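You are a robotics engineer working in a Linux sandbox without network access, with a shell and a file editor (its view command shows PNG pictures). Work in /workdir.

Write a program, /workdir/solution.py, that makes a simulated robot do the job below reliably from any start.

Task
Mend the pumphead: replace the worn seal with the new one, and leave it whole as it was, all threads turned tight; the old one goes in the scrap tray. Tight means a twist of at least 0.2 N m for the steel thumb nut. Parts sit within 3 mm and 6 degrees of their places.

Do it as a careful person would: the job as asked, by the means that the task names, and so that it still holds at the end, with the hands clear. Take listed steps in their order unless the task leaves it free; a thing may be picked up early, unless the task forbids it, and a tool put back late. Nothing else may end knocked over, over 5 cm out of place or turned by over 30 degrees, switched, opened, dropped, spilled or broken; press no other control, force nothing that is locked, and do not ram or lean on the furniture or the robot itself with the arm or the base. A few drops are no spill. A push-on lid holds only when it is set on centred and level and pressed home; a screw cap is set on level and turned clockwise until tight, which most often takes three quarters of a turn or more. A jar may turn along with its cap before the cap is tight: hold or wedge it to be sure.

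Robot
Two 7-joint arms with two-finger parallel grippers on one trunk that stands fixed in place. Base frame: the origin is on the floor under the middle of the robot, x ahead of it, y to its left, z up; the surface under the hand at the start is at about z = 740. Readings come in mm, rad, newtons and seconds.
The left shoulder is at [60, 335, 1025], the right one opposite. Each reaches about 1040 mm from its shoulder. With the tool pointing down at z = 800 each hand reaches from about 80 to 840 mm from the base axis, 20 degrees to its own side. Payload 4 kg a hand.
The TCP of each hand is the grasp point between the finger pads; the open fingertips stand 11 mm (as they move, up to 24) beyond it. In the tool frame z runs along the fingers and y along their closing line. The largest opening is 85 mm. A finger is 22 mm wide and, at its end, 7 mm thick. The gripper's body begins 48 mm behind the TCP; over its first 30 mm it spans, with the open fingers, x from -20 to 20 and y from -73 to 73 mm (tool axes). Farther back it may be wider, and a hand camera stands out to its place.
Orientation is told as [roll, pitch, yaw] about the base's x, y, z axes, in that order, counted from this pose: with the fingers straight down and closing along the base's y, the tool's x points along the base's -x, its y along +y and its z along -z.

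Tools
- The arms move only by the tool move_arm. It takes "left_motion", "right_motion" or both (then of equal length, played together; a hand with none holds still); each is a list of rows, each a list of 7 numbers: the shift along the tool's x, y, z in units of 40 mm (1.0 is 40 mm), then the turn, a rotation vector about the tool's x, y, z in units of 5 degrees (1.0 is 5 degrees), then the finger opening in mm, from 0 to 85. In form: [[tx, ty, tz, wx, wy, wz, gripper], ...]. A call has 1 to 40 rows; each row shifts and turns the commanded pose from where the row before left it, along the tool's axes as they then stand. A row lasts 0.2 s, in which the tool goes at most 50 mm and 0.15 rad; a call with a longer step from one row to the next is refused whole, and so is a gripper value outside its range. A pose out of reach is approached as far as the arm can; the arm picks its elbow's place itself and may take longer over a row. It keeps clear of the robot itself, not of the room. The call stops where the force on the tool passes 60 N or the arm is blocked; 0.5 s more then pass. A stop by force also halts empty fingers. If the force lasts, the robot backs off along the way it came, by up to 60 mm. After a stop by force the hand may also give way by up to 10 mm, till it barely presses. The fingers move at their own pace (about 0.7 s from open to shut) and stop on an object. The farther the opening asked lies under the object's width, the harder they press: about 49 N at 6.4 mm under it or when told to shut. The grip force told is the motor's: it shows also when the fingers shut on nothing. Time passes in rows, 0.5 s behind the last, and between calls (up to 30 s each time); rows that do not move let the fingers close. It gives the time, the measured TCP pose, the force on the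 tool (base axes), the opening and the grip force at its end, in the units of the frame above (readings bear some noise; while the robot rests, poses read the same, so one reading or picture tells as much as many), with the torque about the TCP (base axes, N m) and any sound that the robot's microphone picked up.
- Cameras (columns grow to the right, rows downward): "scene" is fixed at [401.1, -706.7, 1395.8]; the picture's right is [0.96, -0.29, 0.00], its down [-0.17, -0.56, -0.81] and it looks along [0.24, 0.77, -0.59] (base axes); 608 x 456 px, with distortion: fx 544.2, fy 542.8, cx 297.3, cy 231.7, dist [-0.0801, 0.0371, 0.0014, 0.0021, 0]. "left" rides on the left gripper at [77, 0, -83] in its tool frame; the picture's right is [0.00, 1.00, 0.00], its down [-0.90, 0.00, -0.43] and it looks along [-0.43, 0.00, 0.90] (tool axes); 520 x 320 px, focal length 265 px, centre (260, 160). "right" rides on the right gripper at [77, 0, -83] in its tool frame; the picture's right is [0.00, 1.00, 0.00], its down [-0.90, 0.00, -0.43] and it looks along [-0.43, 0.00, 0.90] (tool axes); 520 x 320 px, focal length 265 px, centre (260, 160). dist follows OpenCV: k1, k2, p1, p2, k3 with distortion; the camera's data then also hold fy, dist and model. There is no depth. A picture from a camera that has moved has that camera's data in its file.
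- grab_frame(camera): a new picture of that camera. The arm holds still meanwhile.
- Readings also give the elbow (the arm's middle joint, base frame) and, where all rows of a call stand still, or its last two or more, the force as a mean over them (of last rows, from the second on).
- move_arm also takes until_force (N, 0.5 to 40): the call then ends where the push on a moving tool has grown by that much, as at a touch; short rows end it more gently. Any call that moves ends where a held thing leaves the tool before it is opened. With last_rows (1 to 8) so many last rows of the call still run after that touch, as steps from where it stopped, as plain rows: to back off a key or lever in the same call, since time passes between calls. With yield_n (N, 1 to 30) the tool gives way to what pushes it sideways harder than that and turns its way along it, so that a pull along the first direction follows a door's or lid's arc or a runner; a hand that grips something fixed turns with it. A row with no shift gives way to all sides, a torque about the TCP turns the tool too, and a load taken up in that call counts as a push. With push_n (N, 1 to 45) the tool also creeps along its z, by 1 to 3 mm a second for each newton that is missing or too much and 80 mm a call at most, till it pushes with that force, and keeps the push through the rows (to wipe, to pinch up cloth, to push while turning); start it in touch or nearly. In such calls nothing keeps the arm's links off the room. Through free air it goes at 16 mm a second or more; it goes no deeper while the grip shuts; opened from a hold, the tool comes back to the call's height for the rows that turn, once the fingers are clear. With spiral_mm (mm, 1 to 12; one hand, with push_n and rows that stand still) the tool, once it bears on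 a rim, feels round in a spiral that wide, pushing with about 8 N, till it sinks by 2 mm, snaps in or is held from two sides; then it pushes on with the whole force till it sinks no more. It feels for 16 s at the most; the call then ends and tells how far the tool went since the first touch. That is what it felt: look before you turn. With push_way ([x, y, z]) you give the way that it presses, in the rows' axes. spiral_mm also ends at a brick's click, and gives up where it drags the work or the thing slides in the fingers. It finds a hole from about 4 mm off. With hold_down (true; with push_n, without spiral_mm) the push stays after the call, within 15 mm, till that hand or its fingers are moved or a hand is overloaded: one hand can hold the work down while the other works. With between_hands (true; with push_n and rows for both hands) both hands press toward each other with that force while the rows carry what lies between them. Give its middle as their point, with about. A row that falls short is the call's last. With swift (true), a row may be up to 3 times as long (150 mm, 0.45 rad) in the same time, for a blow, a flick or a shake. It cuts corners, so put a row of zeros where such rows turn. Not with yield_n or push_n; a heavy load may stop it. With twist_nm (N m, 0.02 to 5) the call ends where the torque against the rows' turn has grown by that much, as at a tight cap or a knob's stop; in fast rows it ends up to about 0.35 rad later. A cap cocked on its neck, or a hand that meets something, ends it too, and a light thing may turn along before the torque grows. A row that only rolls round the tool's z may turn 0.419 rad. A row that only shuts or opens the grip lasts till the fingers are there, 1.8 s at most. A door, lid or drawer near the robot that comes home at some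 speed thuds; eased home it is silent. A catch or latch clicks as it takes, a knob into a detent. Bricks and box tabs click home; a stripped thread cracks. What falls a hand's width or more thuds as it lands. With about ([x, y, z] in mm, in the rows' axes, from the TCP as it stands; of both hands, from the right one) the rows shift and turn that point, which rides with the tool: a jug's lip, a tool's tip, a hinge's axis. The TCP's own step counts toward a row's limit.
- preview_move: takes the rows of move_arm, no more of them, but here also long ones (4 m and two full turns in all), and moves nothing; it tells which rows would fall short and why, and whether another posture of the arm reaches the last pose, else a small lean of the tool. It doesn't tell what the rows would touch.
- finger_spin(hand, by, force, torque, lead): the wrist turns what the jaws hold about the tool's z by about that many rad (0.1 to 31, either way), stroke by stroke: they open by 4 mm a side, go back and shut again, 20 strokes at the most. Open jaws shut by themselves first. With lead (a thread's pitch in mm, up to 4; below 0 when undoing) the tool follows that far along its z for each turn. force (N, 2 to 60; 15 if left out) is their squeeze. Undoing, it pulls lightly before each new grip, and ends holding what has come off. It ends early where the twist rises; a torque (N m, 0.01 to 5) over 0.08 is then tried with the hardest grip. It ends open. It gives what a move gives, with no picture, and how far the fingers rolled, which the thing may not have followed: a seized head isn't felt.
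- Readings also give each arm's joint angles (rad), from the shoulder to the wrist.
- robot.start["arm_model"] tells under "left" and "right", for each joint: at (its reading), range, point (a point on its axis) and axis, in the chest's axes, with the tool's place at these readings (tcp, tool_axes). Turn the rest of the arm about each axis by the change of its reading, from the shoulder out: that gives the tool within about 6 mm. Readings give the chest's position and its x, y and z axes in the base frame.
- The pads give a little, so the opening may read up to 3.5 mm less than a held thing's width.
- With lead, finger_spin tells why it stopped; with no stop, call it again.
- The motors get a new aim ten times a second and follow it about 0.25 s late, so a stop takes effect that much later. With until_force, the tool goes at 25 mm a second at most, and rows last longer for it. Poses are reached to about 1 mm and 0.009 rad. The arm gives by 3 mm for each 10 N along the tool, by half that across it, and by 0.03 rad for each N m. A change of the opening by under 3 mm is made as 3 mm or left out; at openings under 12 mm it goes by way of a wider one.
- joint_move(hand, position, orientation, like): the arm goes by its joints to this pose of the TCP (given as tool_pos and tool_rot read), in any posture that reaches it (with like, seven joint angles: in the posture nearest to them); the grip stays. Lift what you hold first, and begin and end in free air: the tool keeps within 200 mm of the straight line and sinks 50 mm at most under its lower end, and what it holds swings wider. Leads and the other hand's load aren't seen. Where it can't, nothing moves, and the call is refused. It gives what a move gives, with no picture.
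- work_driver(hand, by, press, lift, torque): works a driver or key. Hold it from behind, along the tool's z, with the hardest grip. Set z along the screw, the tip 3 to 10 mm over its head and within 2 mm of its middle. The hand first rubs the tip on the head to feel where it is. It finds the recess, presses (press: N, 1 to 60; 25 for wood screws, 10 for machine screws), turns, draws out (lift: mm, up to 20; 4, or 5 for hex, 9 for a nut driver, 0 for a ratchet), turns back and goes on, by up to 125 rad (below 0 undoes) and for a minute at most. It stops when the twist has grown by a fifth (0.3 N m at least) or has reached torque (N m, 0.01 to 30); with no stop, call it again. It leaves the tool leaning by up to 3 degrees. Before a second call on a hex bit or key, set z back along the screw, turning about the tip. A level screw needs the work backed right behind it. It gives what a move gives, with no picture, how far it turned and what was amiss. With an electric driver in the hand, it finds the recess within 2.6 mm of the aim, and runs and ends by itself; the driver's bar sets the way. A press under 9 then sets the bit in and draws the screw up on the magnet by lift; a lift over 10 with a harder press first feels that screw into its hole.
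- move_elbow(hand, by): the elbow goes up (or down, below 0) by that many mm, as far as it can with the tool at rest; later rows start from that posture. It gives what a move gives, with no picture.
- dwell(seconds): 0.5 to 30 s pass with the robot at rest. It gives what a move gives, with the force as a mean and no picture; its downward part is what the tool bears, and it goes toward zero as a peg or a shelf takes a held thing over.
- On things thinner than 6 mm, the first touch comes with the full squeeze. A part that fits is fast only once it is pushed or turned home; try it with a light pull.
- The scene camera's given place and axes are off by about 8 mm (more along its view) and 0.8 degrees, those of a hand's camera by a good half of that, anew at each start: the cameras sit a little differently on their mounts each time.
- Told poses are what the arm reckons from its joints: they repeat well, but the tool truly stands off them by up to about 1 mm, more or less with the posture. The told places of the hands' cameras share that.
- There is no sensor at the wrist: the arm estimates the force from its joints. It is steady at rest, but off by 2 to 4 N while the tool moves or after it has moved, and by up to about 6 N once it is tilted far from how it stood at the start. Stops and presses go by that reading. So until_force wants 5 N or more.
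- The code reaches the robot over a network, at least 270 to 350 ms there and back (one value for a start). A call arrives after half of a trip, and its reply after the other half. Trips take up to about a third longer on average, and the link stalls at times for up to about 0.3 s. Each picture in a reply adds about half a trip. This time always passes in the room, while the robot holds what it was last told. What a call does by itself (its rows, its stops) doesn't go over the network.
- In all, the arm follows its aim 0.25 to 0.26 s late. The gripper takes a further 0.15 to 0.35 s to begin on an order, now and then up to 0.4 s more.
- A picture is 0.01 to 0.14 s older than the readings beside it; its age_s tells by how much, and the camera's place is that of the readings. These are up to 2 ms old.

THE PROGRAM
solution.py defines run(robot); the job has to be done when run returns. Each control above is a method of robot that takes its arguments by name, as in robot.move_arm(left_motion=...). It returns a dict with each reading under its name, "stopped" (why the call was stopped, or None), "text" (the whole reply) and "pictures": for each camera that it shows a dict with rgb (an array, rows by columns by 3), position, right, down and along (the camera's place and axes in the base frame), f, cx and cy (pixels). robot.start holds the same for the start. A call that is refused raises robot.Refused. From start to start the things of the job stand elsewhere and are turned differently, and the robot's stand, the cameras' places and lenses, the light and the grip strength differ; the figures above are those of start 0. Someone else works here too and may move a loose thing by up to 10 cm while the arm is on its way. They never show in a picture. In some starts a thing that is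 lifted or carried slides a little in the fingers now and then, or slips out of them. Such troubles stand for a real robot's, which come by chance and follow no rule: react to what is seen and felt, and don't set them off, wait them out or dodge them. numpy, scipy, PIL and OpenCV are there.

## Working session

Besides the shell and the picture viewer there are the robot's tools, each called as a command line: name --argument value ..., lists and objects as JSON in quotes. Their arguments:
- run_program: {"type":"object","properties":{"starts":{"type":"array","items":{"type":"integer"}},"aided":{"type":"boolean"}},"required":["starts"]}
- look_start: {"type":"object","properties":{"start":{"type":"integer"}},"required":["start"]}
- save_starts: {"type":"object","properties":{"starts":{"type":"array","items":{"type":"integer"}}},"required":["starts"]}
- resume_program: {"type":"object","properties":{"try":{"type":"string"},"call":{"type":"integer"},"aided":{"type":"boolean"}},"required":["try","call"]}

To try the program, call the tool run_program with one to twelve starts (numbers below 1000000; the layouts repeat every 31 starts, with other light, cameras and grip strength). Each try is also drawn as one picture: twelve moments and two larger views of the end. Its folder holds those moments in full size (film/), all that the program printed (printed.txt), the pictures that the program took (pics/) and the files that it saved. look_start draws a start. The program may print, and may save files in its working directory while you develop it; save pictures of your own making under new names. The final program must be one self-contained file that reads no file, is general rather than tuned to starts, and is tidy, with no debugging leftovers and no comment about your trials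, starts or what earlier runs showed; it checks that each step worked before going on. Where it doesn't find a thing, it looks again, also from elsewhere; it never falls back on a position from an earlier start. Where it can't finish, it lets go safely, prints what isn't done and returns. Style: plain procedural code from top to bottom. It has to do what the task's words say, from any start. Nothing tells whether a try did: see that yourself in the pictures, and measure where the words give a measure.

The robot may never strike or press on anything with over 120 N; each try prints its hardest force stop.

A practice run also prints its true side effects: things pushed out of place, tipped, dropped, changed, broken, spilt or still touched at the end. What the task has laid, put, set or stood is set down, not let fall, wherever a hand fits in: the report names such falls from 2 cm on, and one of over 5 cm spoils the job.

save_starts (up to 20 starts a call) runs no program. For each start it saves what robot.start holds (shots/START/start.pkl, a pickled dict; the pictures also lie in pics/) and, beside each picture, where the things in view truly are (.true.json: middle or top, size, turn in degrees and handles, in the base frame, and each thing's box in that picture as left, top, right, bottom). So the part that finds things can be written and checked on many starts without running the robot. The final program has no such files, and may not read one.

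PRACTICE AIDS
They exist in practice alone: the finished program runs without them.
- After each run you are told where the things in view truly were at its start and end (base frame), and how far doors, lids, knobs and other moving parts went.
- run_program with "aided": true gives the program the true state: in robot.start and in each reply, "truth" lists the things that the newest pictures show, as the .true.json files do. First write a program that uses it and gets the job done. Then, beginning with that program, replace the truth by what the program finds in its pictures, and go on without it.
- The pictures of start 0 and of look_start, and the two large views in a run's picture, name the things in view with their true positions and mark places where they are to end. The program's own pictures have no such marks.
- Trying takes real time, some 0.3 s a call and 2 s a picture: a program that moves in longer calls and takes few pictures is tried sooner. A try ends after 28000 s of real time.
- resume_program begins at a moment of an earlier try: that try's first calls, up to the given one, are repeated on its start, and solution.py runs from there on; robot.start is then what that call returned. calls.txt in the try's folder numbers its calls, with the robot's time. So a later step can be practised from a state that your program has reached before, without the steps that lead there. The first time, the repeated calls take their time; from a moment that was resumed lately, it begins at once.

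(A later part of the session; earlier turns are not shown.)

```bash
cd /workdir; cat > mont.py <<'E'
import pickle,numpy as np,cv2,sys
def load(s): return pickle.load(open(f'shots/{s}/start.pkl','rb'))
ims=[load(s)['pictures']['scene']['rgb'] for s in range(31)]
for k in range(0,31,9):
    g=ims[k:k+9]
    while len(g)<9: g.append(np.zeros_like(ims[0]))
    m=np.vstack([np.hstack(g[i:i+3]) for i in (0,3,6)])
    cv2.imwrite(f'/tmp/m{k}.png',m[:,:,::-1])
im=ims[0]
cv2.imwrite('/tmp/c0.png',cv2.resize(im[80:370,400:608,::-1],None,fx=5,fy=5,interpolation=cv2.INTER_CUBIC))
E
python3 mont.py
```

```text
(no output)
```

View /tmp/m0.png

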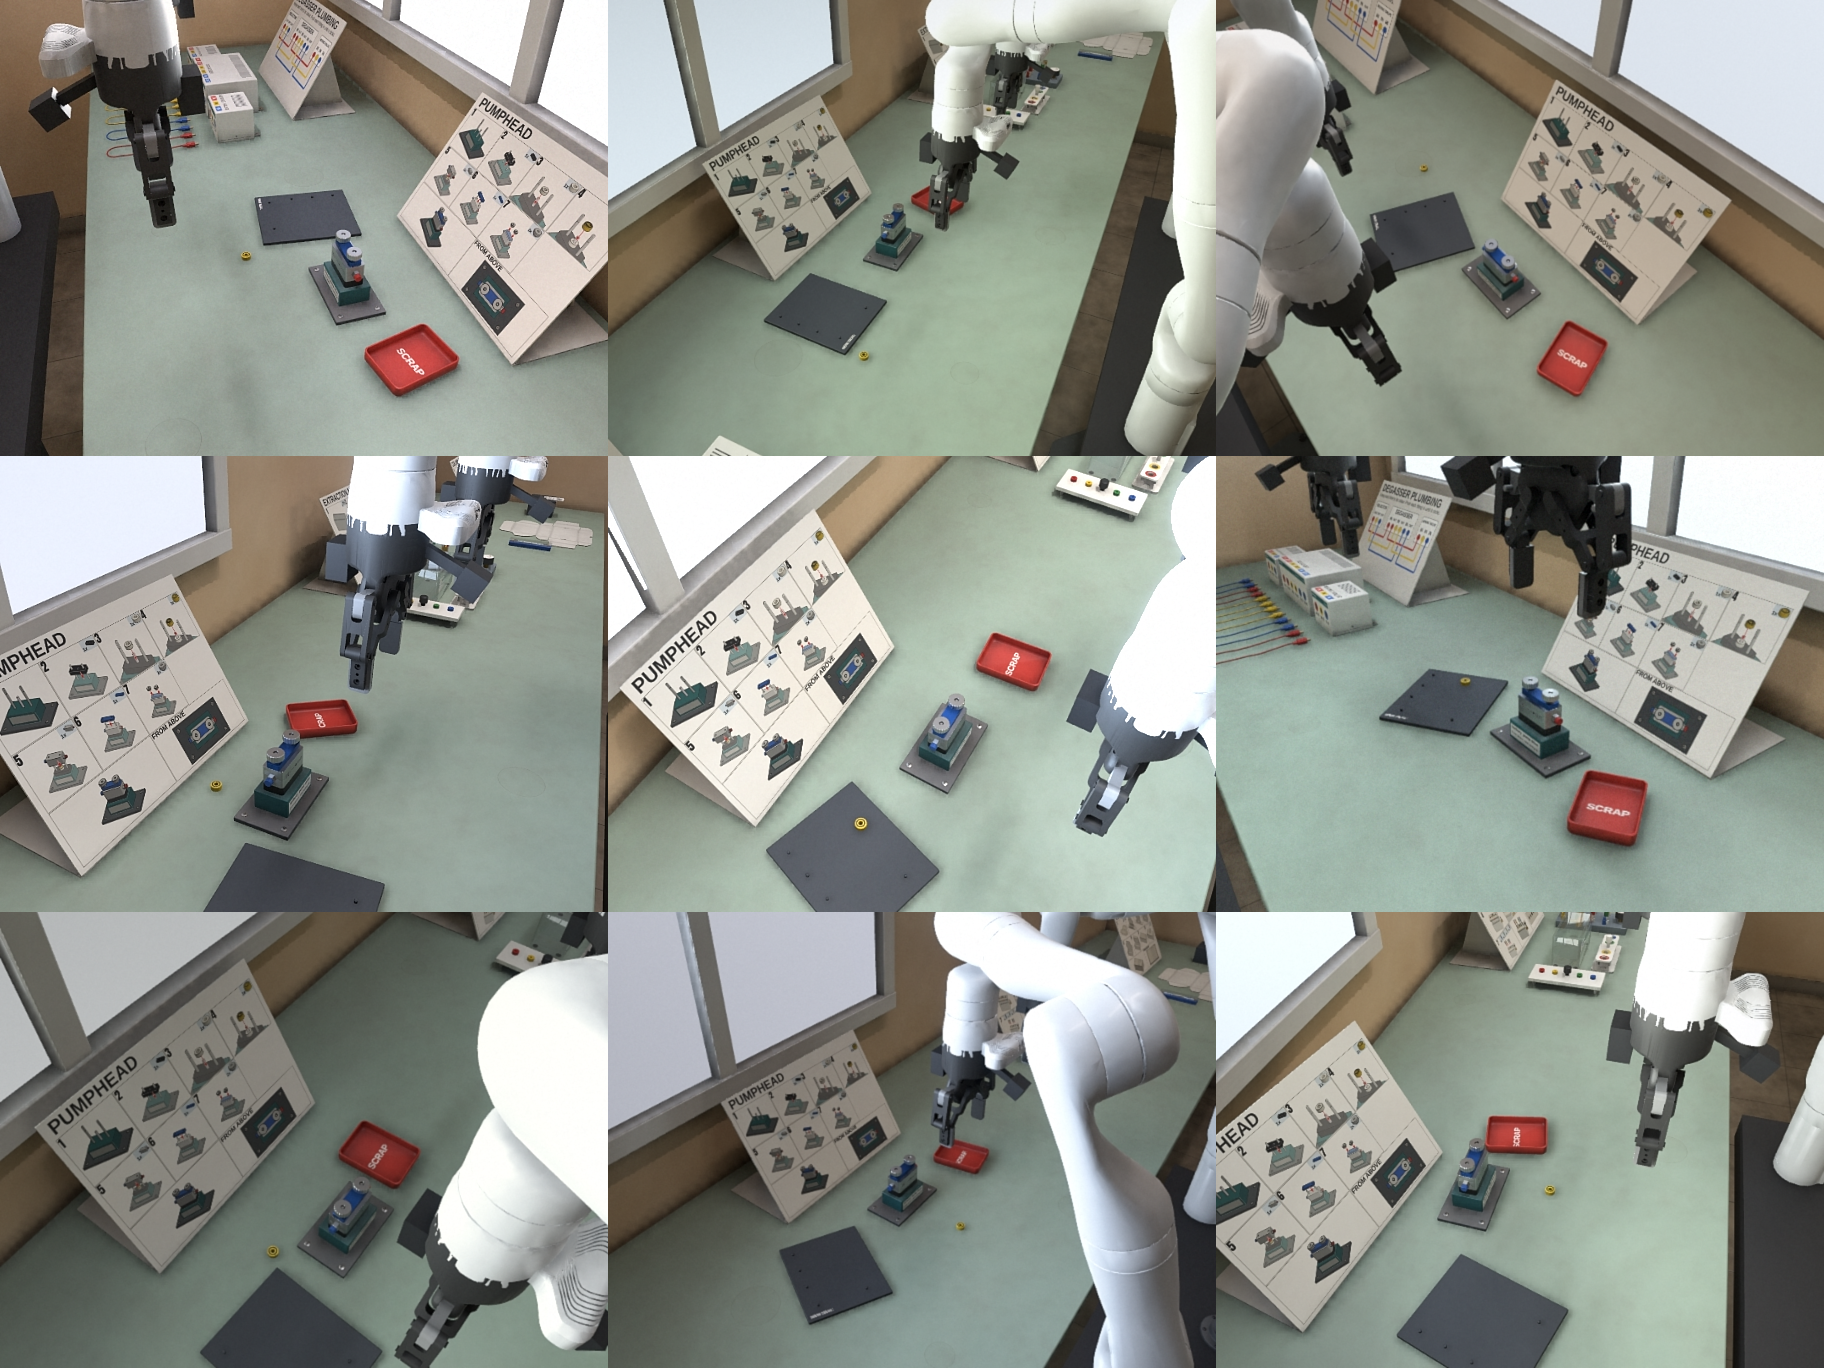

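View /tmp/c0.png

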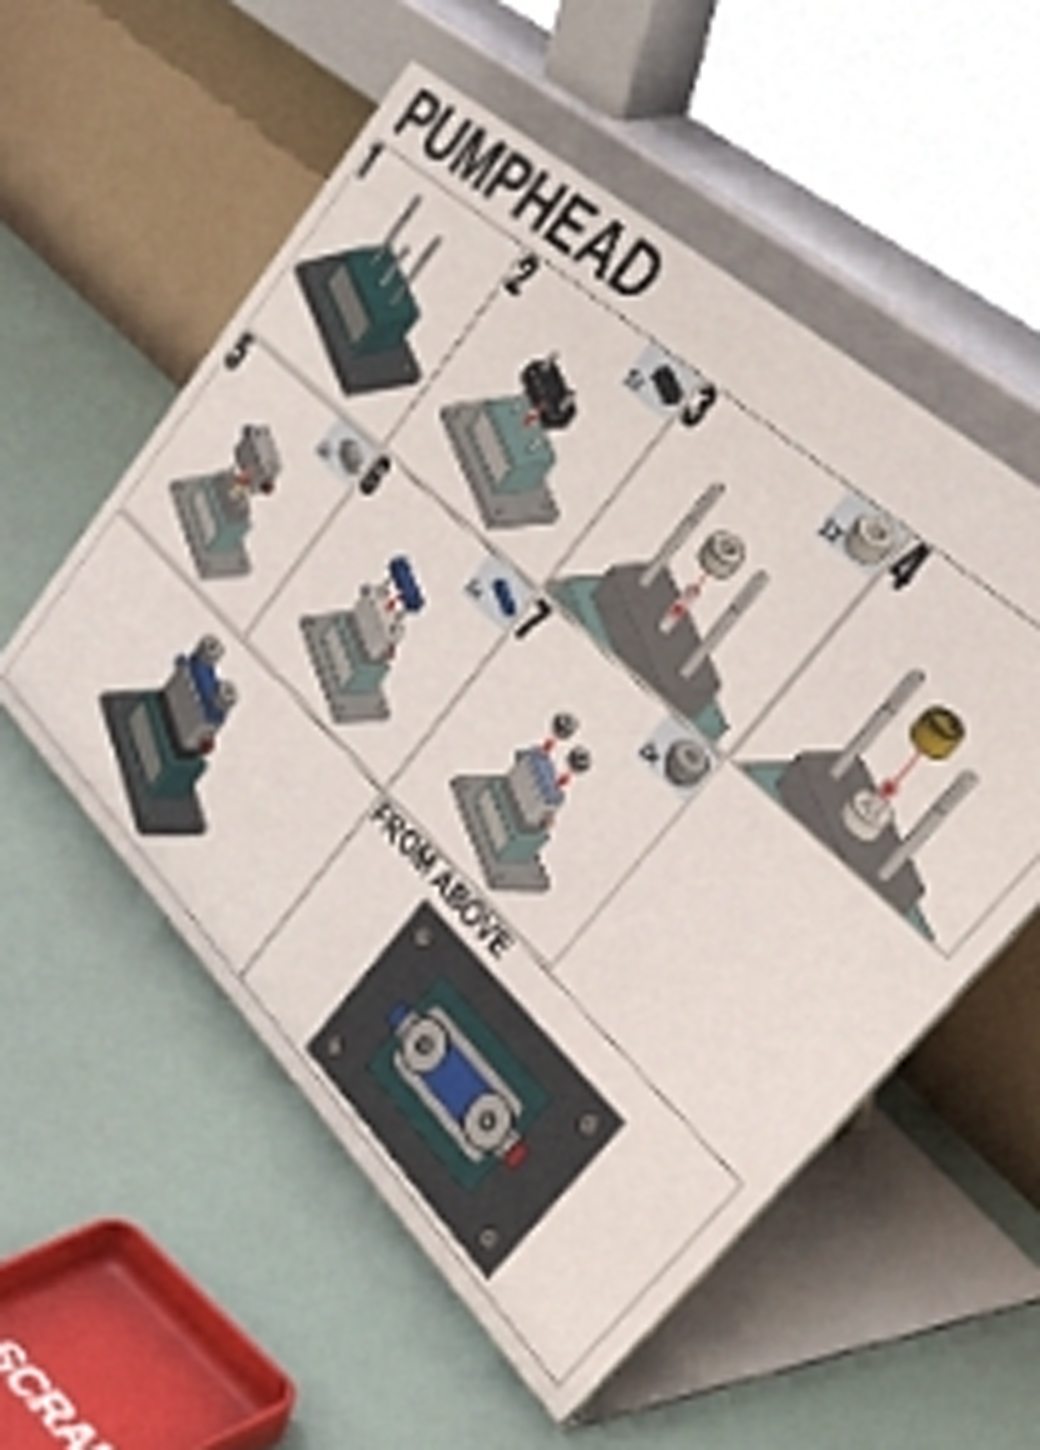

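View /tmp/m9.png

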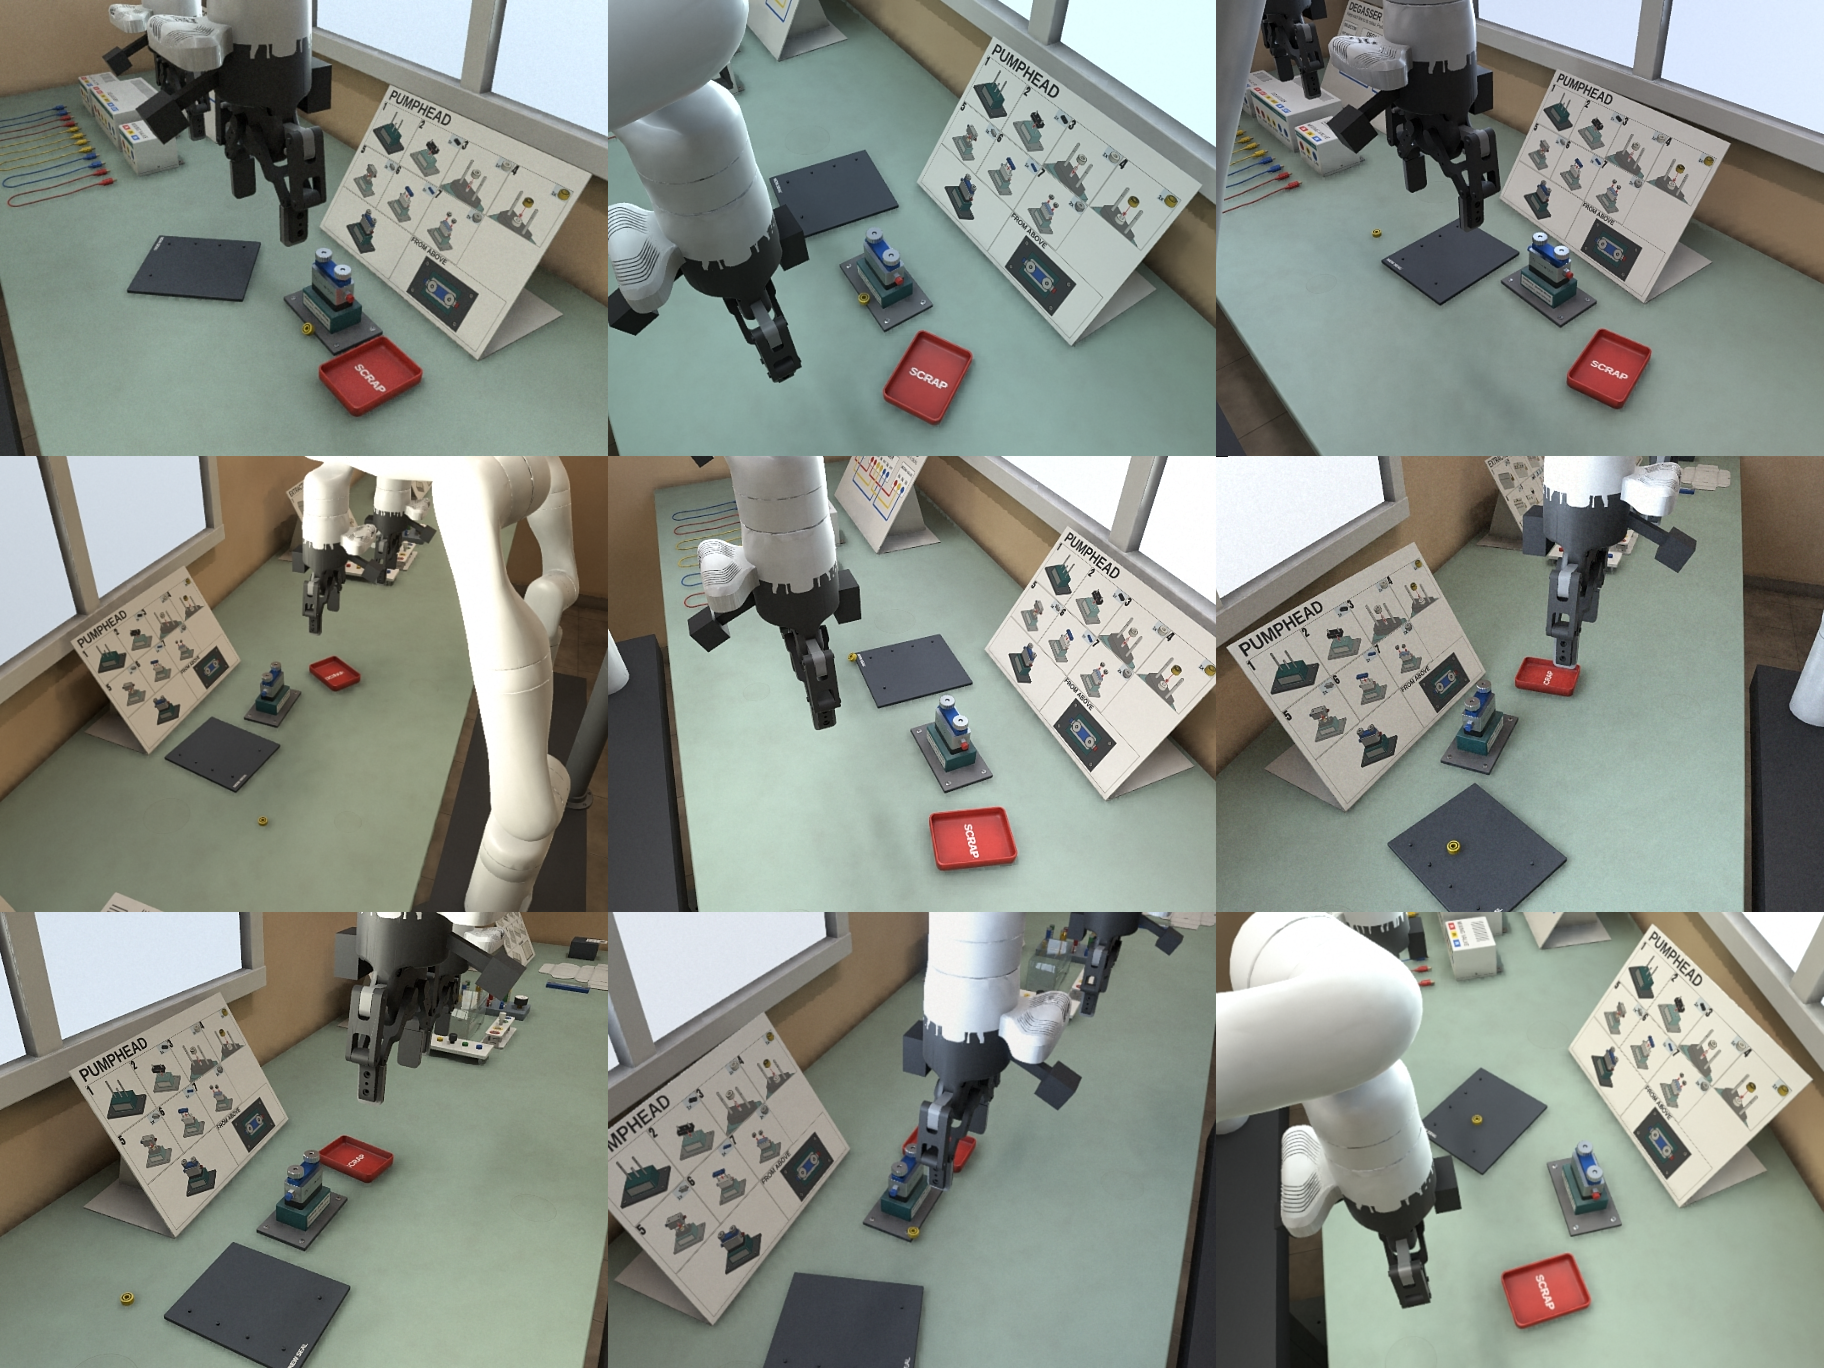

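View /tmp/m18.png

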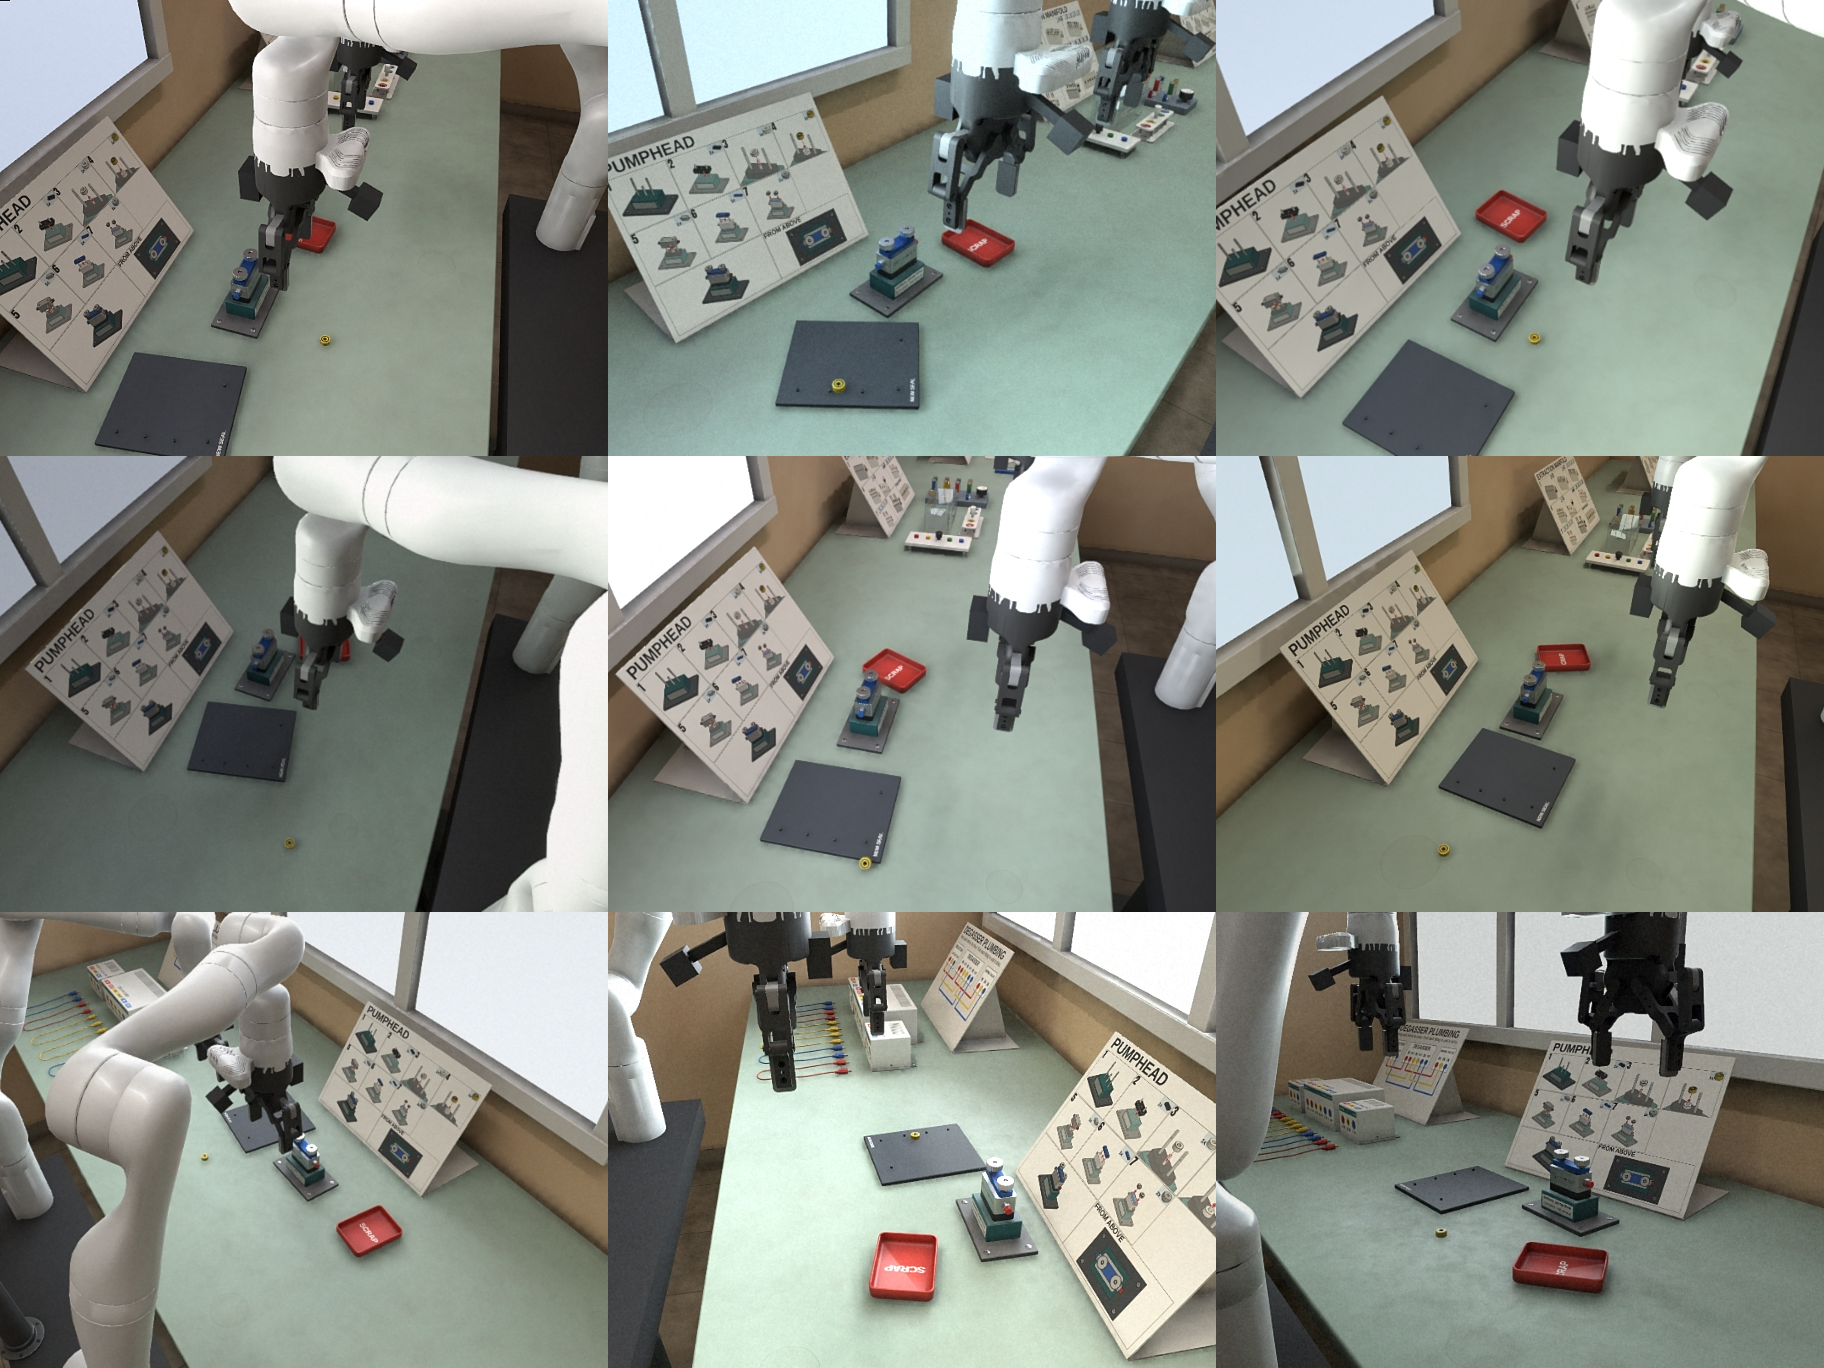

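```bash
cd /workdir; python3 - <<'E'
import json,glob
for s in range(31):
    seen={}
    for f in glob.glob(f'shots/{s}/pics/*.true.json'):
        for o in json.load(open(f))['things']:
            if o['name'] in('seal',) : seen['seal']=(o['centre'],o['tilt'])
            elif o['name']=='pump leaflet': seen['leaf']=(o['centre'],o['yaw'])
            elif o['name']=='wash housing': seen['pump']=o['centre'][:2]
            elif o['name'] not in ('steel head block','clamp bar','steel thumb nut','scrap','scrap tray','dark parts board'): seen[o['name']]=o.get('centre')
    print(s,seen)
E
```

```text
0 {'pump': [688.0, -50.0], 'seal': ([540.0, 94.0, 744.0], 0)}
1 {'pump': [688.0, 50.0], 'seal': ([587.0, 384.0, 744.0], 0)}
2 {'pump': [688.0, -100.0], 'seal': ([747.0, 271.0, 744.0], 0)}
3 {'pump': [638.0, 150.0], 'seal': ([745.0, 174.0, 744.0], 0)}
4 {'pump': [638.0, 50.0], 'seal': ([682.0, 241.0, 752.0], 0)}
5 {'pump': [638.0, -50.0], 'seal': ([646.0, 189.0, 752.0], 0)}
6 {'pump': [638.0, -100.0], 'seal': ([707.0, 6.0, 744.0], 0)}
7 {'pump': [638.0, 50.0], 'seal': ([485.0, 47.0, 744.0], 0)}
8 {'pump': [638.0, -100.0], 'seal': ([508.0, -143.0, 744.0], 0)}
9 {'pump': [638.0, 50.0], 'seal': ([587.0, 36.0, 749.0], 40), 'leaf': ([858.0, 69.0, 873.0], -90.0)}
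10 {'pump': [688.0, -100.0], 'seal': ([644.0, -111.0, 752.0], 0)}
11 {'pump': [688.0, -100.0], 'seal': ([551.0, 249.0, 744.0], 0)}
12 {'pump': [638.0, -50.0], 'seal': ([502.0, 299.0, 744.0], 0)}
13 {'pump': [638.0, -100.0], 'seal': ([555.0, 207.0, 749.0], 43)}
14 {'pump': [638.0, -50.0], 'seal': ([586.0, 181.0, 752.0], 0)}
15 {'pump': [638.0, -50.0], 'seal': ([757.0, 239.0, 744.0], 0)}
16 {'pump': [638.0, 50.0], 'seal': ([595.0, 112.0, 752.0], 0)}
17 {'pump': [688.0, 0.0], 'seal': ([539.0, 195.0, 752.0], 0)}
18 {'pump': [638.0, 50.0], 'seal': ([477.0, 94.0, 744.0], 0)}
19 {'pump': [688.0, 0.0], 'seal': ([592.0, 234.0, 752.0], 0)}
20 {'pump': [638.0, 50.0], 'seal': ([540.0, 89.0, 744.0], 0)}
21 {'pump': [638.0, -50.0], 'seal': ([428.0, 302.0, 744.0], 0)}
22 {'pump': [688.0, -100.0], 'seal': ([610.0, 199.0, 749.0], 41)}
23 {'pump': [688.0, -100.0], 'seal': ([698.0, 270.0, 744.0], 0)}
24 {'pump': [638.0, 50.0], 'seal': ([464.0, 236.0, 744.0], 0)}
25 {'pump': [688.0, -100.0], 'seal': ([615.0, 185.0, 752.0], 0)}
26 {'pump': [638.0, -150.0], 'seal': ([421.0, -90.0, 744.0], 0)}
27 {'pump': [638.0, 50.0], 'seal': ([492.0, 158.0, 744.0], 0), 'leaf': ([865.0, 203.0, 873.0], -76.0)}
28 {'pump': [638.0, 50.0], 'seal': ([437.0, 127.0, 744.0], 0), 'leaf': ([860.0, 122.0, 873.0], -101.0)}
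29 {'pump': [688.0, 0.0], 'seal': ([500.0, 293.0, 744.0], 0)}
30 {'pump': [638.0, 50.0], 'seal': ([548.0, -20.0, 744.0], 0)}
```

```bash
mkdir -p /workdir/dev; cd /workdir; cat > dev/lib0.py <<'E'
import numpy as np, cv2, pickle, time
from scipy.spatial.transform import Rotation as Rot
R0=np.diag([-1.,1.,-1.])
S={}
def rmat(rpy): return Rot.from_euler('xyz',rpy).as_matrix()@R0
def down(yaw=0,pitch=0,roll=0): return rmat(np.radians([roll,pitch,yaw]))
def pose(h):
    r=S['r']; return np.array(r[h+'_tool_pos'],float),rmat(r[h+'_tool_rot'])
def note(r,tag=''):
    S['r']=r
    h=S.get('h','left')
    print(f"[{S.setdefault('n',0)}] {tag} t={r['clock']} p={r[h+'_tool_pos']} rot={r[h+'_tool_rot']} F={r[h+'_contact_force']} T={r[h+'_torque']} o={r[h+'_opening']} g={r[h+'_grip_force']} stop={r['stopped']} pics={list(r.get('pictures',{}))}")
    ex=[l for l in r['text'].split('\n') if not l.startswith(('left_','right_','chest','clock'))]
    if ex: print('      ',ex)
    S['n']+=1
    return r
def rows_to(p0,Ra,p1,Rb,grip,step=40.,ang=0.14,nmin=1):
    rv=Rot.from_matrix(Ra.T@Rb).as_rotvec()
    n=int(max(nmin,np.ceil(np.linalg.norm(p1-p0)/step),np.ceil(np.linalg.norm(rv)/ang)))
    rows=[];R=Ra.copy()
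    for i in range(n):
        rows.append([*(R.T@((p1-p0)/n)/40),*(np.degrees(rv/n)/5),grip])
        R=R@Rot.from_rotvec(rv/n).as_matrix()
    return [[float(x) for x in r] for r in rows]
def go(h,p,R=None,grip=None,step=40.,hold=0,**k):
    S['h']=h
    p0,Ra=pose(h)
    if R is None:R=Ra
    if grip is None: grip=S.get('g'+h,85)
    S['g'+h]=grip
    rows=rows_to(p0,Ra,np.array(p,float),R,grip,step)+[[0,0,0,0,0,0,grip]]*hold
    while rows:
        r=note(S['robot'].move_arm(**{h+'_motion':rows[:40]},**k),f'go {np.round(p,1)} {k}')
        rows=rows[40:]
        if r['stopped']:break
    return r
def snap(cam,name=None):
    r=S['robot'].grab_frame(camera=cam)
    pic=r['pictures'][cam]
    if name:
        pickle.dump({'pic':pic,'r':{k:v for k,v in r.items() if k!='pictures'}},open(name+'.pkl','wb'))
    return pic
def init(robot):
    S['robot']=robot; S['r']=robot.start
def truth(name,r=None):
    r=r or S['robot'].start
    return [o for o in r['truth'] if o['name']==name]
E
cat > dev/e1.py <<'E'
def run(robot):
    init(robot)
    print(robot.start['truth'])
    P=np.array([688,-50,0.])
    h='right'
    r=go(h,[640,-50,930],down(0)); print(r['text']); print(r.keys())
    r=robot.grab_frame(camera=h); print(r['text'],r.keys())
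    go(h,[688,-50,880],down(0)); snap(h,'a1')
    go(h,[688,-75,865],down(0)); snap(h,'a2')
    go(h,[600,-50,850],down(0,-30)); snap(h,'a3')
    go(h,[620,-50,820],down(0,-45)); snap(h,'a4')
    go(h,[620,-50,960],down(0,-25)); snap(h,'a5')
    go(h,[740,-80,950],down(0,-25)); snap(h,'a6')
    go(h,[740,60,950],down(0,-25)); snap(h,'a7')
    go(h,[688,-75,900],down(90)); snap(h,'a8')
    go(h,[500,-250,1050],down(0))
    h='left'
    go(h,[690,190,860],down(0)); snap(h,'b1')
    go(h,[690,250,800],down(0)); snap(h,'b2')
    go(h,[540,94,800],down(0)); snap(h,'b3')
    go(h,[540,94,770],down(0)); snap(h,'b4')
    go(h,[540,94,770],down(0),grip=30); snap(h,'b5')
    go(h,[540,94,770],down(0),grip=0); snap(h,'b6')
    go(h,[540,194,970],down(0),grip=85)
E
cat dev/lib0.py dev/e1.py > solution.py
```

```text
(no output)
```

run_program --starts '[0]' --aided true

```text
start 0: the program ran to its end; ended at 40 s after 32 calls; force stops 0; side effects: none; picture: runs/003_start0/film.png
truly, at the start (base frame, mm): wash housing middle [688.0, -50.0, 789.0], turned -90.0 degrees; seal middle [540.0, 94.0, 744.0], turned -150.0 degrees; steel head block middle [688.0, -50.0, 811.0], turned -90.0 degrees; clamp bar middle [688.0, -50.0, 830.0], turned -90.0 degrees; steel thumb nut middle [688.0, -25.0, 842.0], turned -90.0 degrees; steel thumb nut middle [688.0, -75.0, 842.0], turned -90.0 degrees; scrap top [725.0, -233.0, 744.0], turned -79.0 degrees; dark parts board middle [690.0, 191.0, 746.0], turned -97.0 degrees
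truly, at the end (base frame, mm): wash housing middle [688.0, -50.0, 789.0], turned -90.0 degrees; seal middle [541.0, 114.0, 744.0], turned -134.0 degrees; steel head block middle [688.0, -50.0, 811.0], turned -90.0 degrees; clamp bar middle [688.0, -50.0, 830.0], turned -90.0 degrees; steel thumb nut middle [688.0, -25.0, 842.0], turned -90.0 degrees; steel thumb nut middle [688.0, -75.0, 842.0], turned -90.0 degrees; scrap top [725.0, -233.0, 744.0], turned -79.0 degrees; dark parts board middle [690.0, 191.0, 746.0], turned -97.0 degrees; scrap tray middle [725.0, -233.0, 751.0], turned -79.0 degrees
      ["right joints allow a turn about the tool's z of: [6.283, -0.873]"]
[7] go [740  60 950] {} t=17.7 p=[741.2, 58.9, 950.0] rot=[-0.003, -0.434, -0.007] F=[0.9, -1.0, -0.4] T=[0.13, 0.15, -0.1] o=85.3 g=0.2 stop=None pics=[]
       ["right joints allow a turn about the tool's z of: [5.585, -0.698]"]
[8] go [688 -75 900] {} t=21.1 p=[714.4, -7.7, 924.4] rot=[-0.096, -0.218, 0.813] F=[0.4, 0.6, -0.3] T=[-0.13, 0.23, -0.23] o=85.3 g=0.1 stop=None pics=[]
       ['right hand out of reach, approached as far as the arm can: row 7 (row 7: joint 7 at its end (1 is at the shoulder); short by 12.0 mm and 0.122 rad)', "right joints allow a turn about the tool's z of: [6.109, 0.0]"]
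[9] go [ 500 -250 1050] {} t=24.2 p=[499.8, -250.4, 1050.0] rot=[0.0, -0.004, -0.004] F=[0.7, 1.1, 0.2] T=[-0.18, 0.16, -0.03] o=85.3 g=0.1 stop=None pics=[]
       ["right joints allow a turn about the tool's z of: [5.934, -1.047]"]
[10] go [690 190 860] {} t=26.9 p=[690.1, 189.7, 860.1] rot=[0.0, 0.004, 0.0] F=[1.2, 0.7, -0.6] T=[-0.04, 0.26, -0.08] o=85.3 g=0.0 stop=None pics=[]
       ["left joints allow a turn about the tool's z of: [0.349, -6.283]"]
[11] go [690 250 800] {} t=28.8 p=[690.2, 249.3, 800.6] rot=[-0.002, 0.0, 0.0] F=[1.1, -0.1, 1.3] T=[0.06, 0.22, 0.13] o=85.3 g=0.1 stop=None pics=[]
       ["left joints allow a turn about the tool's z of: [0.349, -6.283]"]
[12] go [540  94 800] {} t=31.3 p=[539.8, 94.7, 799.1] rot=[0.004, -0.007, 0.002] F=[0.3, 0.5, 0.5] T=[0.11, 0.11, 0.05] o=85.3 g=0.1 stop=None pics=[]
       ["left joints allow a turn about the tool's z of: [1.047, -6.283]"]
[13] go [540  94 770] {} t=32.8 p=[540.2, 93.5, 770.0] rot=[-0.003, 0.003, 0.0] F=[0.8, 0.6, 1.3] T=[-0.18, 0.28, -0.05] o=85.3 g=0.1 stop=None pics=[]
       ["left joints allow a turn about the tool's z of: [1.047, -6.283]"]
[14] go [540  94 770] {} t=35.0 p=[540.2, 94.0, 769.6] rot=[0.004, 0.0, 0.0] F=[0.4, 1.4, 0.1] T=[-0.11, 0.16, -0.06] o=30.4 g=0.0 stop=None pics=[]
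       ["left joints allow a turn about the tool's z of: [1.047, -6.283]"]
[15] go [540  94 770] {} t=37.1 p=[540.1, 94.0, 769.6] rot=[0.004, 0.0, 0.0] F=[0.5, 1.4, 0.2] T=[-0.12, 0.16, -0.06] o=17.6 g=48.6 stop=None pics=[]
       ["left joints allow a turn about the tool's z of: [1.047, -6.283]"]
[16] go [540 194 970] {} t=40.3 p=[540.0, 195.7, 968.8] rot=[-0.004, -0.003, 0.0] F=[1.1, 0.4, 1.0] T=[0.08, 0.27, 0.04] o=85.3 g=0.1 stop=None pics=[]
       ["left joints allow a turn about the tool's z of: [1.047, -6.283]"]
```

```bash
cd /workdir; ls runs/003_start0 runs/003_start0/pics; head -60 runs/003_start0/printed.txt | cut -c1-700; cat > dev/mk.py <<'E'
import sys,pickle,cv2,numpy as np
out=sys.argv[1]; cols=int(sys.argv[2]); sc=float(sys.argv[3])
ims=[]
for f in sys.argv[4:]:
    if f.endswith('.pkl'): im=pickle.load(open(f,'rb'))['pic']['rgb'][:,:,::-1].copy()
    else: im=cv2.imread(f)
    im=cv2.resize(im,None,fx=sc,fy=sc,interpolation=cv2.INTER_CUBIC)
    cv2.putText(im,f.split('/')[-1],(5,15),0,.5,(0,255,255),1)
    ims.append(im)
H=max(i.shape[0] for i in ims);W=max(i.shape[1] for i in ims)
ims=[np.pad(i,((0,H-i.shape[0]),(0,W-i.shape[1]),(0,0))) for i in ims]
while len(ims)%cols: ims.append(np.zeros_like(ims[0]))
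cv2.imwrite(out,np.vstack([np.hstack(ims[i:i+cols]) for i in range(0,len(ims),cols)]))
E
cd runs/003_start0; python3 ../../dev/mk.py /tmp/a.png 2 1.8 a[1-6].pkl;  python3 ../../dev/mk.py /tmp/b.png 2 1.8 b[1-6].pkl
```

```text
runs/003_start0:
a1.pkl
a2.pkl
a3.pkl
a4.pkl
a5.pkl
a6.pkl
a7.pkl
a8.pkl
b1.pkl
b2.pkl
b3.pkl
b4.pkl
b5.pkl
b6.pkl
calls.txt
film
film.png
pics
printed.txt
solution.py

runs/003_start0/pics:
000_left.json
000_left.png
000_right.json
000_right.png
000_scene.json
000_scene.png
002_right.json
002_right.png
004_right.json
004_right.png
007_right.json
007_right.png
009_right.json
009_right.png
011_right.json
011_right.png
014_right.json
014_right.png
016_right.json
016_right.png
019_right.json
019_right.png
021_right.json
021_right.png
025_left.json
025_left.png
027_left.json
027_left.png
030_left.json
030_left.png
032_left.json
032_left.png
034_left.json
034_left.png
037_left.json
037_left.png
[{'name': 'wash housing', 'centre': [688.0, -50.0, 789.0], 'size': [70.0, 34.0, 14.0], 'yaw': -90.0, 'tilt': 0, 'foot_top_z': [782.0, 796.0]}, {'name': 'seal', 'centre': [540.0, 94.0, 744.0], 'size': [18.0, 17.0, 9.0], 'yaw': -150.0, 'tilt': 0, 'foot_top_z': [740.0, 749.0]}, {'name': 'steel head block', 'centre': [688.0, -50.0, 811.0], 'size': [100.0, 34.0, 30.0], 'yaw': -90.0, 'tilt': 0, 'foot_top_z': [796.0, 826.0]}, {'name': 'clamp bar', 'centre': [688.0, -50.0, 830.0], 'size': [70.0, 22.0, 9.0], 'yaw': -90.0, 'tilt': 0, 'foot_top_z': [826.0, 835.0]}, {'name': 'steel thumb nut', 'centre': [688.0, -25.0, 842.0], 'size': [26.0, 26.0, 15.0], 'yaw': -90.0, 'tilt': 0, 'foot_top_z': [835.0, 850
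[0] go [640 -50 930] {} t=2.5 p=[639.8, -50.1, 930.0] rot=[-0.001, 0.004, 0.001] F=[0.5, -0.1, 0.8] T=[0.05, 0.1, -0.03] o=85.3 g=0.0 stop=None pics=[]
       ["right joints allow a turn about the tool's z of: [5.76, -0.698]"]
clock: 2.5
left_tool_pos: [439.8, 134.3, 1104.0]
left_tool_rot: [0.0, 0.0, 0.0]
left_contact_force: [0.1, 1.0, 0.0]
left_torque: [-0.16, 0.0, 0.0]
left_opening: 85.3
left_grip_force: 0.1
left_joint angles: [0.077, 0.325, -0.578, 1.335, 0.176, 1.531, 2.505]
left_elbow: [190.9, 326.0, 1425.0]
right_tool_pos: [639.8, -50.1, 930.0]
right_tool_rot: [-0.001, 0.004, 0.001]
right_contact_force: [0.5, -0.1, 0.8]
right_torque: [0.05, 0.1, -0.03]
right_opening: 85.3
right_grip_force: 0.0
right_joint angles: [0.182, 1.054, -0.927, 0.768, 0.768, 1.567, 2.372]
right_elbow: [419.0, -272.1, 1236.9]
right joints allow a turn about the tool's z of: [5.76, -0.698]
chest position: [-0.2, -0.0, 1024.8]
chest axes: [[1.0, 0.0, 0.0], [0.0, 1.0, 0.0], [0.0, 0.0, 1.0]]
dict_keys(['stopped', 'text', 'clock', 'left_tool_pos', 'left_tool_rot', 'left_contact_force', 'left_torque', 'left_opening', 'left_grip_force', 'left_joint angles', 'left_elbow', 'right_tool_pos', 'right_tool_rot', 'right_contact_force', 'right_torque', 'right_opening', 'right_grip_force', 'right_joint angles', 'right_elbow', "right joints allow a turn about the tool's z of", 'chest position', 'chest axes', 'truth', 'pictures'])
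taken dict_keys(['stopped', 'text', 'taken', 'truth', 'pictures'])
[1] go [688 -50 880] {} t=4.3 p=[688.4, -50.3, 881.1] rot=[0.0, 0.002, 0.001] F=[0.0, -0.6, -0.9] T=[0.18, 0.04, -0.08] o=85.3 g=0.0 stop=None pics=[]
       ["right joints allow a turn about the tool's z of: [5.76, -0.524]"]
[2] go [688 -75 865] {} t=6.0 p=[688.5, -74.9, 864.5] rot=[0.0, -0.004, 0.0] F=[0.9, -0.8, -1.0] T=[0.23, 0.14, -0.05] o=85.3 g=0.1 stop=None pics=[]
       ["right joints allow a turn about the tool's z of: [5.934, -0.524]"]
[3] go [600 -50 850] {} t=8.4 p=[599.9, -51.4, 849.0] rot=[0.005, -0.525, -0.003] F=[1.2, -0.2, -0.8] T=[0.3, 0.19, 0.0] o=85.3 g=0.1 stop=None pics=[]
       ["right joints allow a turn about the tool's z of: [6.283, -1.571]"]
[4] go [620 -50 820] {} t=10.7 p=[620.5, -48.8, 820.5] rot=[-0.003, -0.785, -0.002] F=[0.3, -1.0, -0.1] T=[0.19, -0.03, 0.06] o=85.3 g=0.0 stop=None pics=[]
       ["right joints allow a turn about the tool's z of: [4.712, -3.665]"]
[5] go [620 -50 960] {} t=13.5 p=[619.1, -48.6, 961.0] rot=[-0.002, -0.438, 0.005] F=[-0.4, 0.5, 0.0] T=[-0.02, -0.07, -0.16] o=85.3 g=0.0 stop=None pics=[]
       ["right joints allow a turn about the tool's z of: [6.283, -1.222]"]
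[6] go [740 -80 950] {} t=15.6 p=[740.3, -81.9, 949.6] rot=[-0.001, -0.436, 0.003] F=[0.1, -0.3, -0.3] T=[0.07, 0.04, -0.12] o=85.3 g=0.0 stop=None pics=[]
       ["right joints allow a turn about the tool's z of: [6.283, -0.873]"]
[7] go [740  60 950] {} t=17.7 p=[741.2, 58.9, 950.0] rot=[-0.003, -0.434, -0.007] F=[0.9, -1.0, -0.4] T=[0.13, 0.15, -0.1] o=85.3 g=0.2 stop=None pics=[]
       ["right joints allow a turn about the tool's z of: [5.585, -0.698]"]
[8] go [688 -75 900] {} t=21.1 p=[714.4, -7.7, 924.4] rot=[-0.096, -0.218, 0.813] F=[0.4, 0.6, -0.3] T=[-0.13, 0.23, -0.23] o=85.3 g=0.1 stop=None pics=[]
       ['right hand out of reach, approached as far as the arm can: row 7 (row 7: joint 7 at its end (1 is at the shoulder); short by 12.0 mm and 0.122 rad)', "right joints allow a turn about the tool's z of: [6.109, 0.0]"]
[9] go [ 500 -250 1050] {} t=24.2 p=[499.8, -250.4, 1050.0] rot=[0.0, -0.004, -0.004] F=[0.7, 1.1, 0.2] T=[-0.18, 0.16, -0.03] o=85.3 g=0.1 stop=None pics=[]
       ["right joints allow a turn about the tool's z of: [5.934, -1.047]"]
[10] go [690 190 860] {} t=26.9 p=[690.1, 189.7, 860.1] rot=[0.0, 0.004, 0.0] F=[1.2, 0.7, -0.6] T=[-0.04, 0.26, -0.08] o=85.3 g=0.0 stop=None pics=[]
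       ["left joints allow a turn about the tool's z of: [0.349, -6.283]"]
[11] go [690 250 800] {} t=28.8 p=[690.2, 249.3, 800.6] rot=[-0.002, 0.0, 0.0] F=[1.1, -0.1, 1.3] T=[0.06, 0.22, 0.13] o=85.3 g=0.1 stop=None pics=[]
       ["left joints allow a turn about the tool's z of: [0.349, -6.283]"]
[12] go [540  94 800] {} t=31.3 p=[539.8, 94.7, 799.1] rot=[0.004, -0.007, 0.002] F=[0.3, 0.5, 0.5] T=[0.11, 0.11, 0.05] o=85.3 g=0.1 stop=None pics=[]
       ["left joints allow a turn about the tool's z of: [1.047, -6.283]"]
[13] go [540  94 770] {} t=32.8 p=[540.2, 93.5, 770.0] rot=[-0.003, 0.003, 0.0] F=[0.8, 0.6, 1.3] T=[-0.18, 0.28, -0.05] o=85.3 g=0.1 stop=None pics=[]
       ["left joints allow a turn about the tool's z of: [1.047, -6.283]"]
[14] go [540  94 770] {} t=35.0 p=[540.2, 94.0, 769.6] rot=[0.004, 0.0, 0.0] F=[0.4, 1.4, 0.1] T=[-0.11, 0.16, -0.06] o=30.4 g=0.0 stop=None pics=[]
       ["left joints allow a turn about the tool's z of: [1.047, -6.283]"]
[15] go [540  94 770] {} t=37.1 p=[540.1, 94.0, 769.6] rot=[0.004, 0.0, 0.0] F=[0.5, 1.4, 0.2] T=[-0.12, 0.16, -0.06] o=17.6 g=48.6 stop=None pics=[]
       ["left joints allow a turn about the tool's z of: [1.047, -6.283]"]
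[16] go [540 194 970] {} t=40.3 p=[540.0, 195.7, 968.8] rot=[-0.004, -0.003, 0.0] F=[1.1, 0.4, 1.0] T=[0.08, 0.27, 0.04] o=85.3 g=0.1 stop=None pics=[]
       ["left joints allow a turn about the tool's z of: [1.047, -6.283]"]
```

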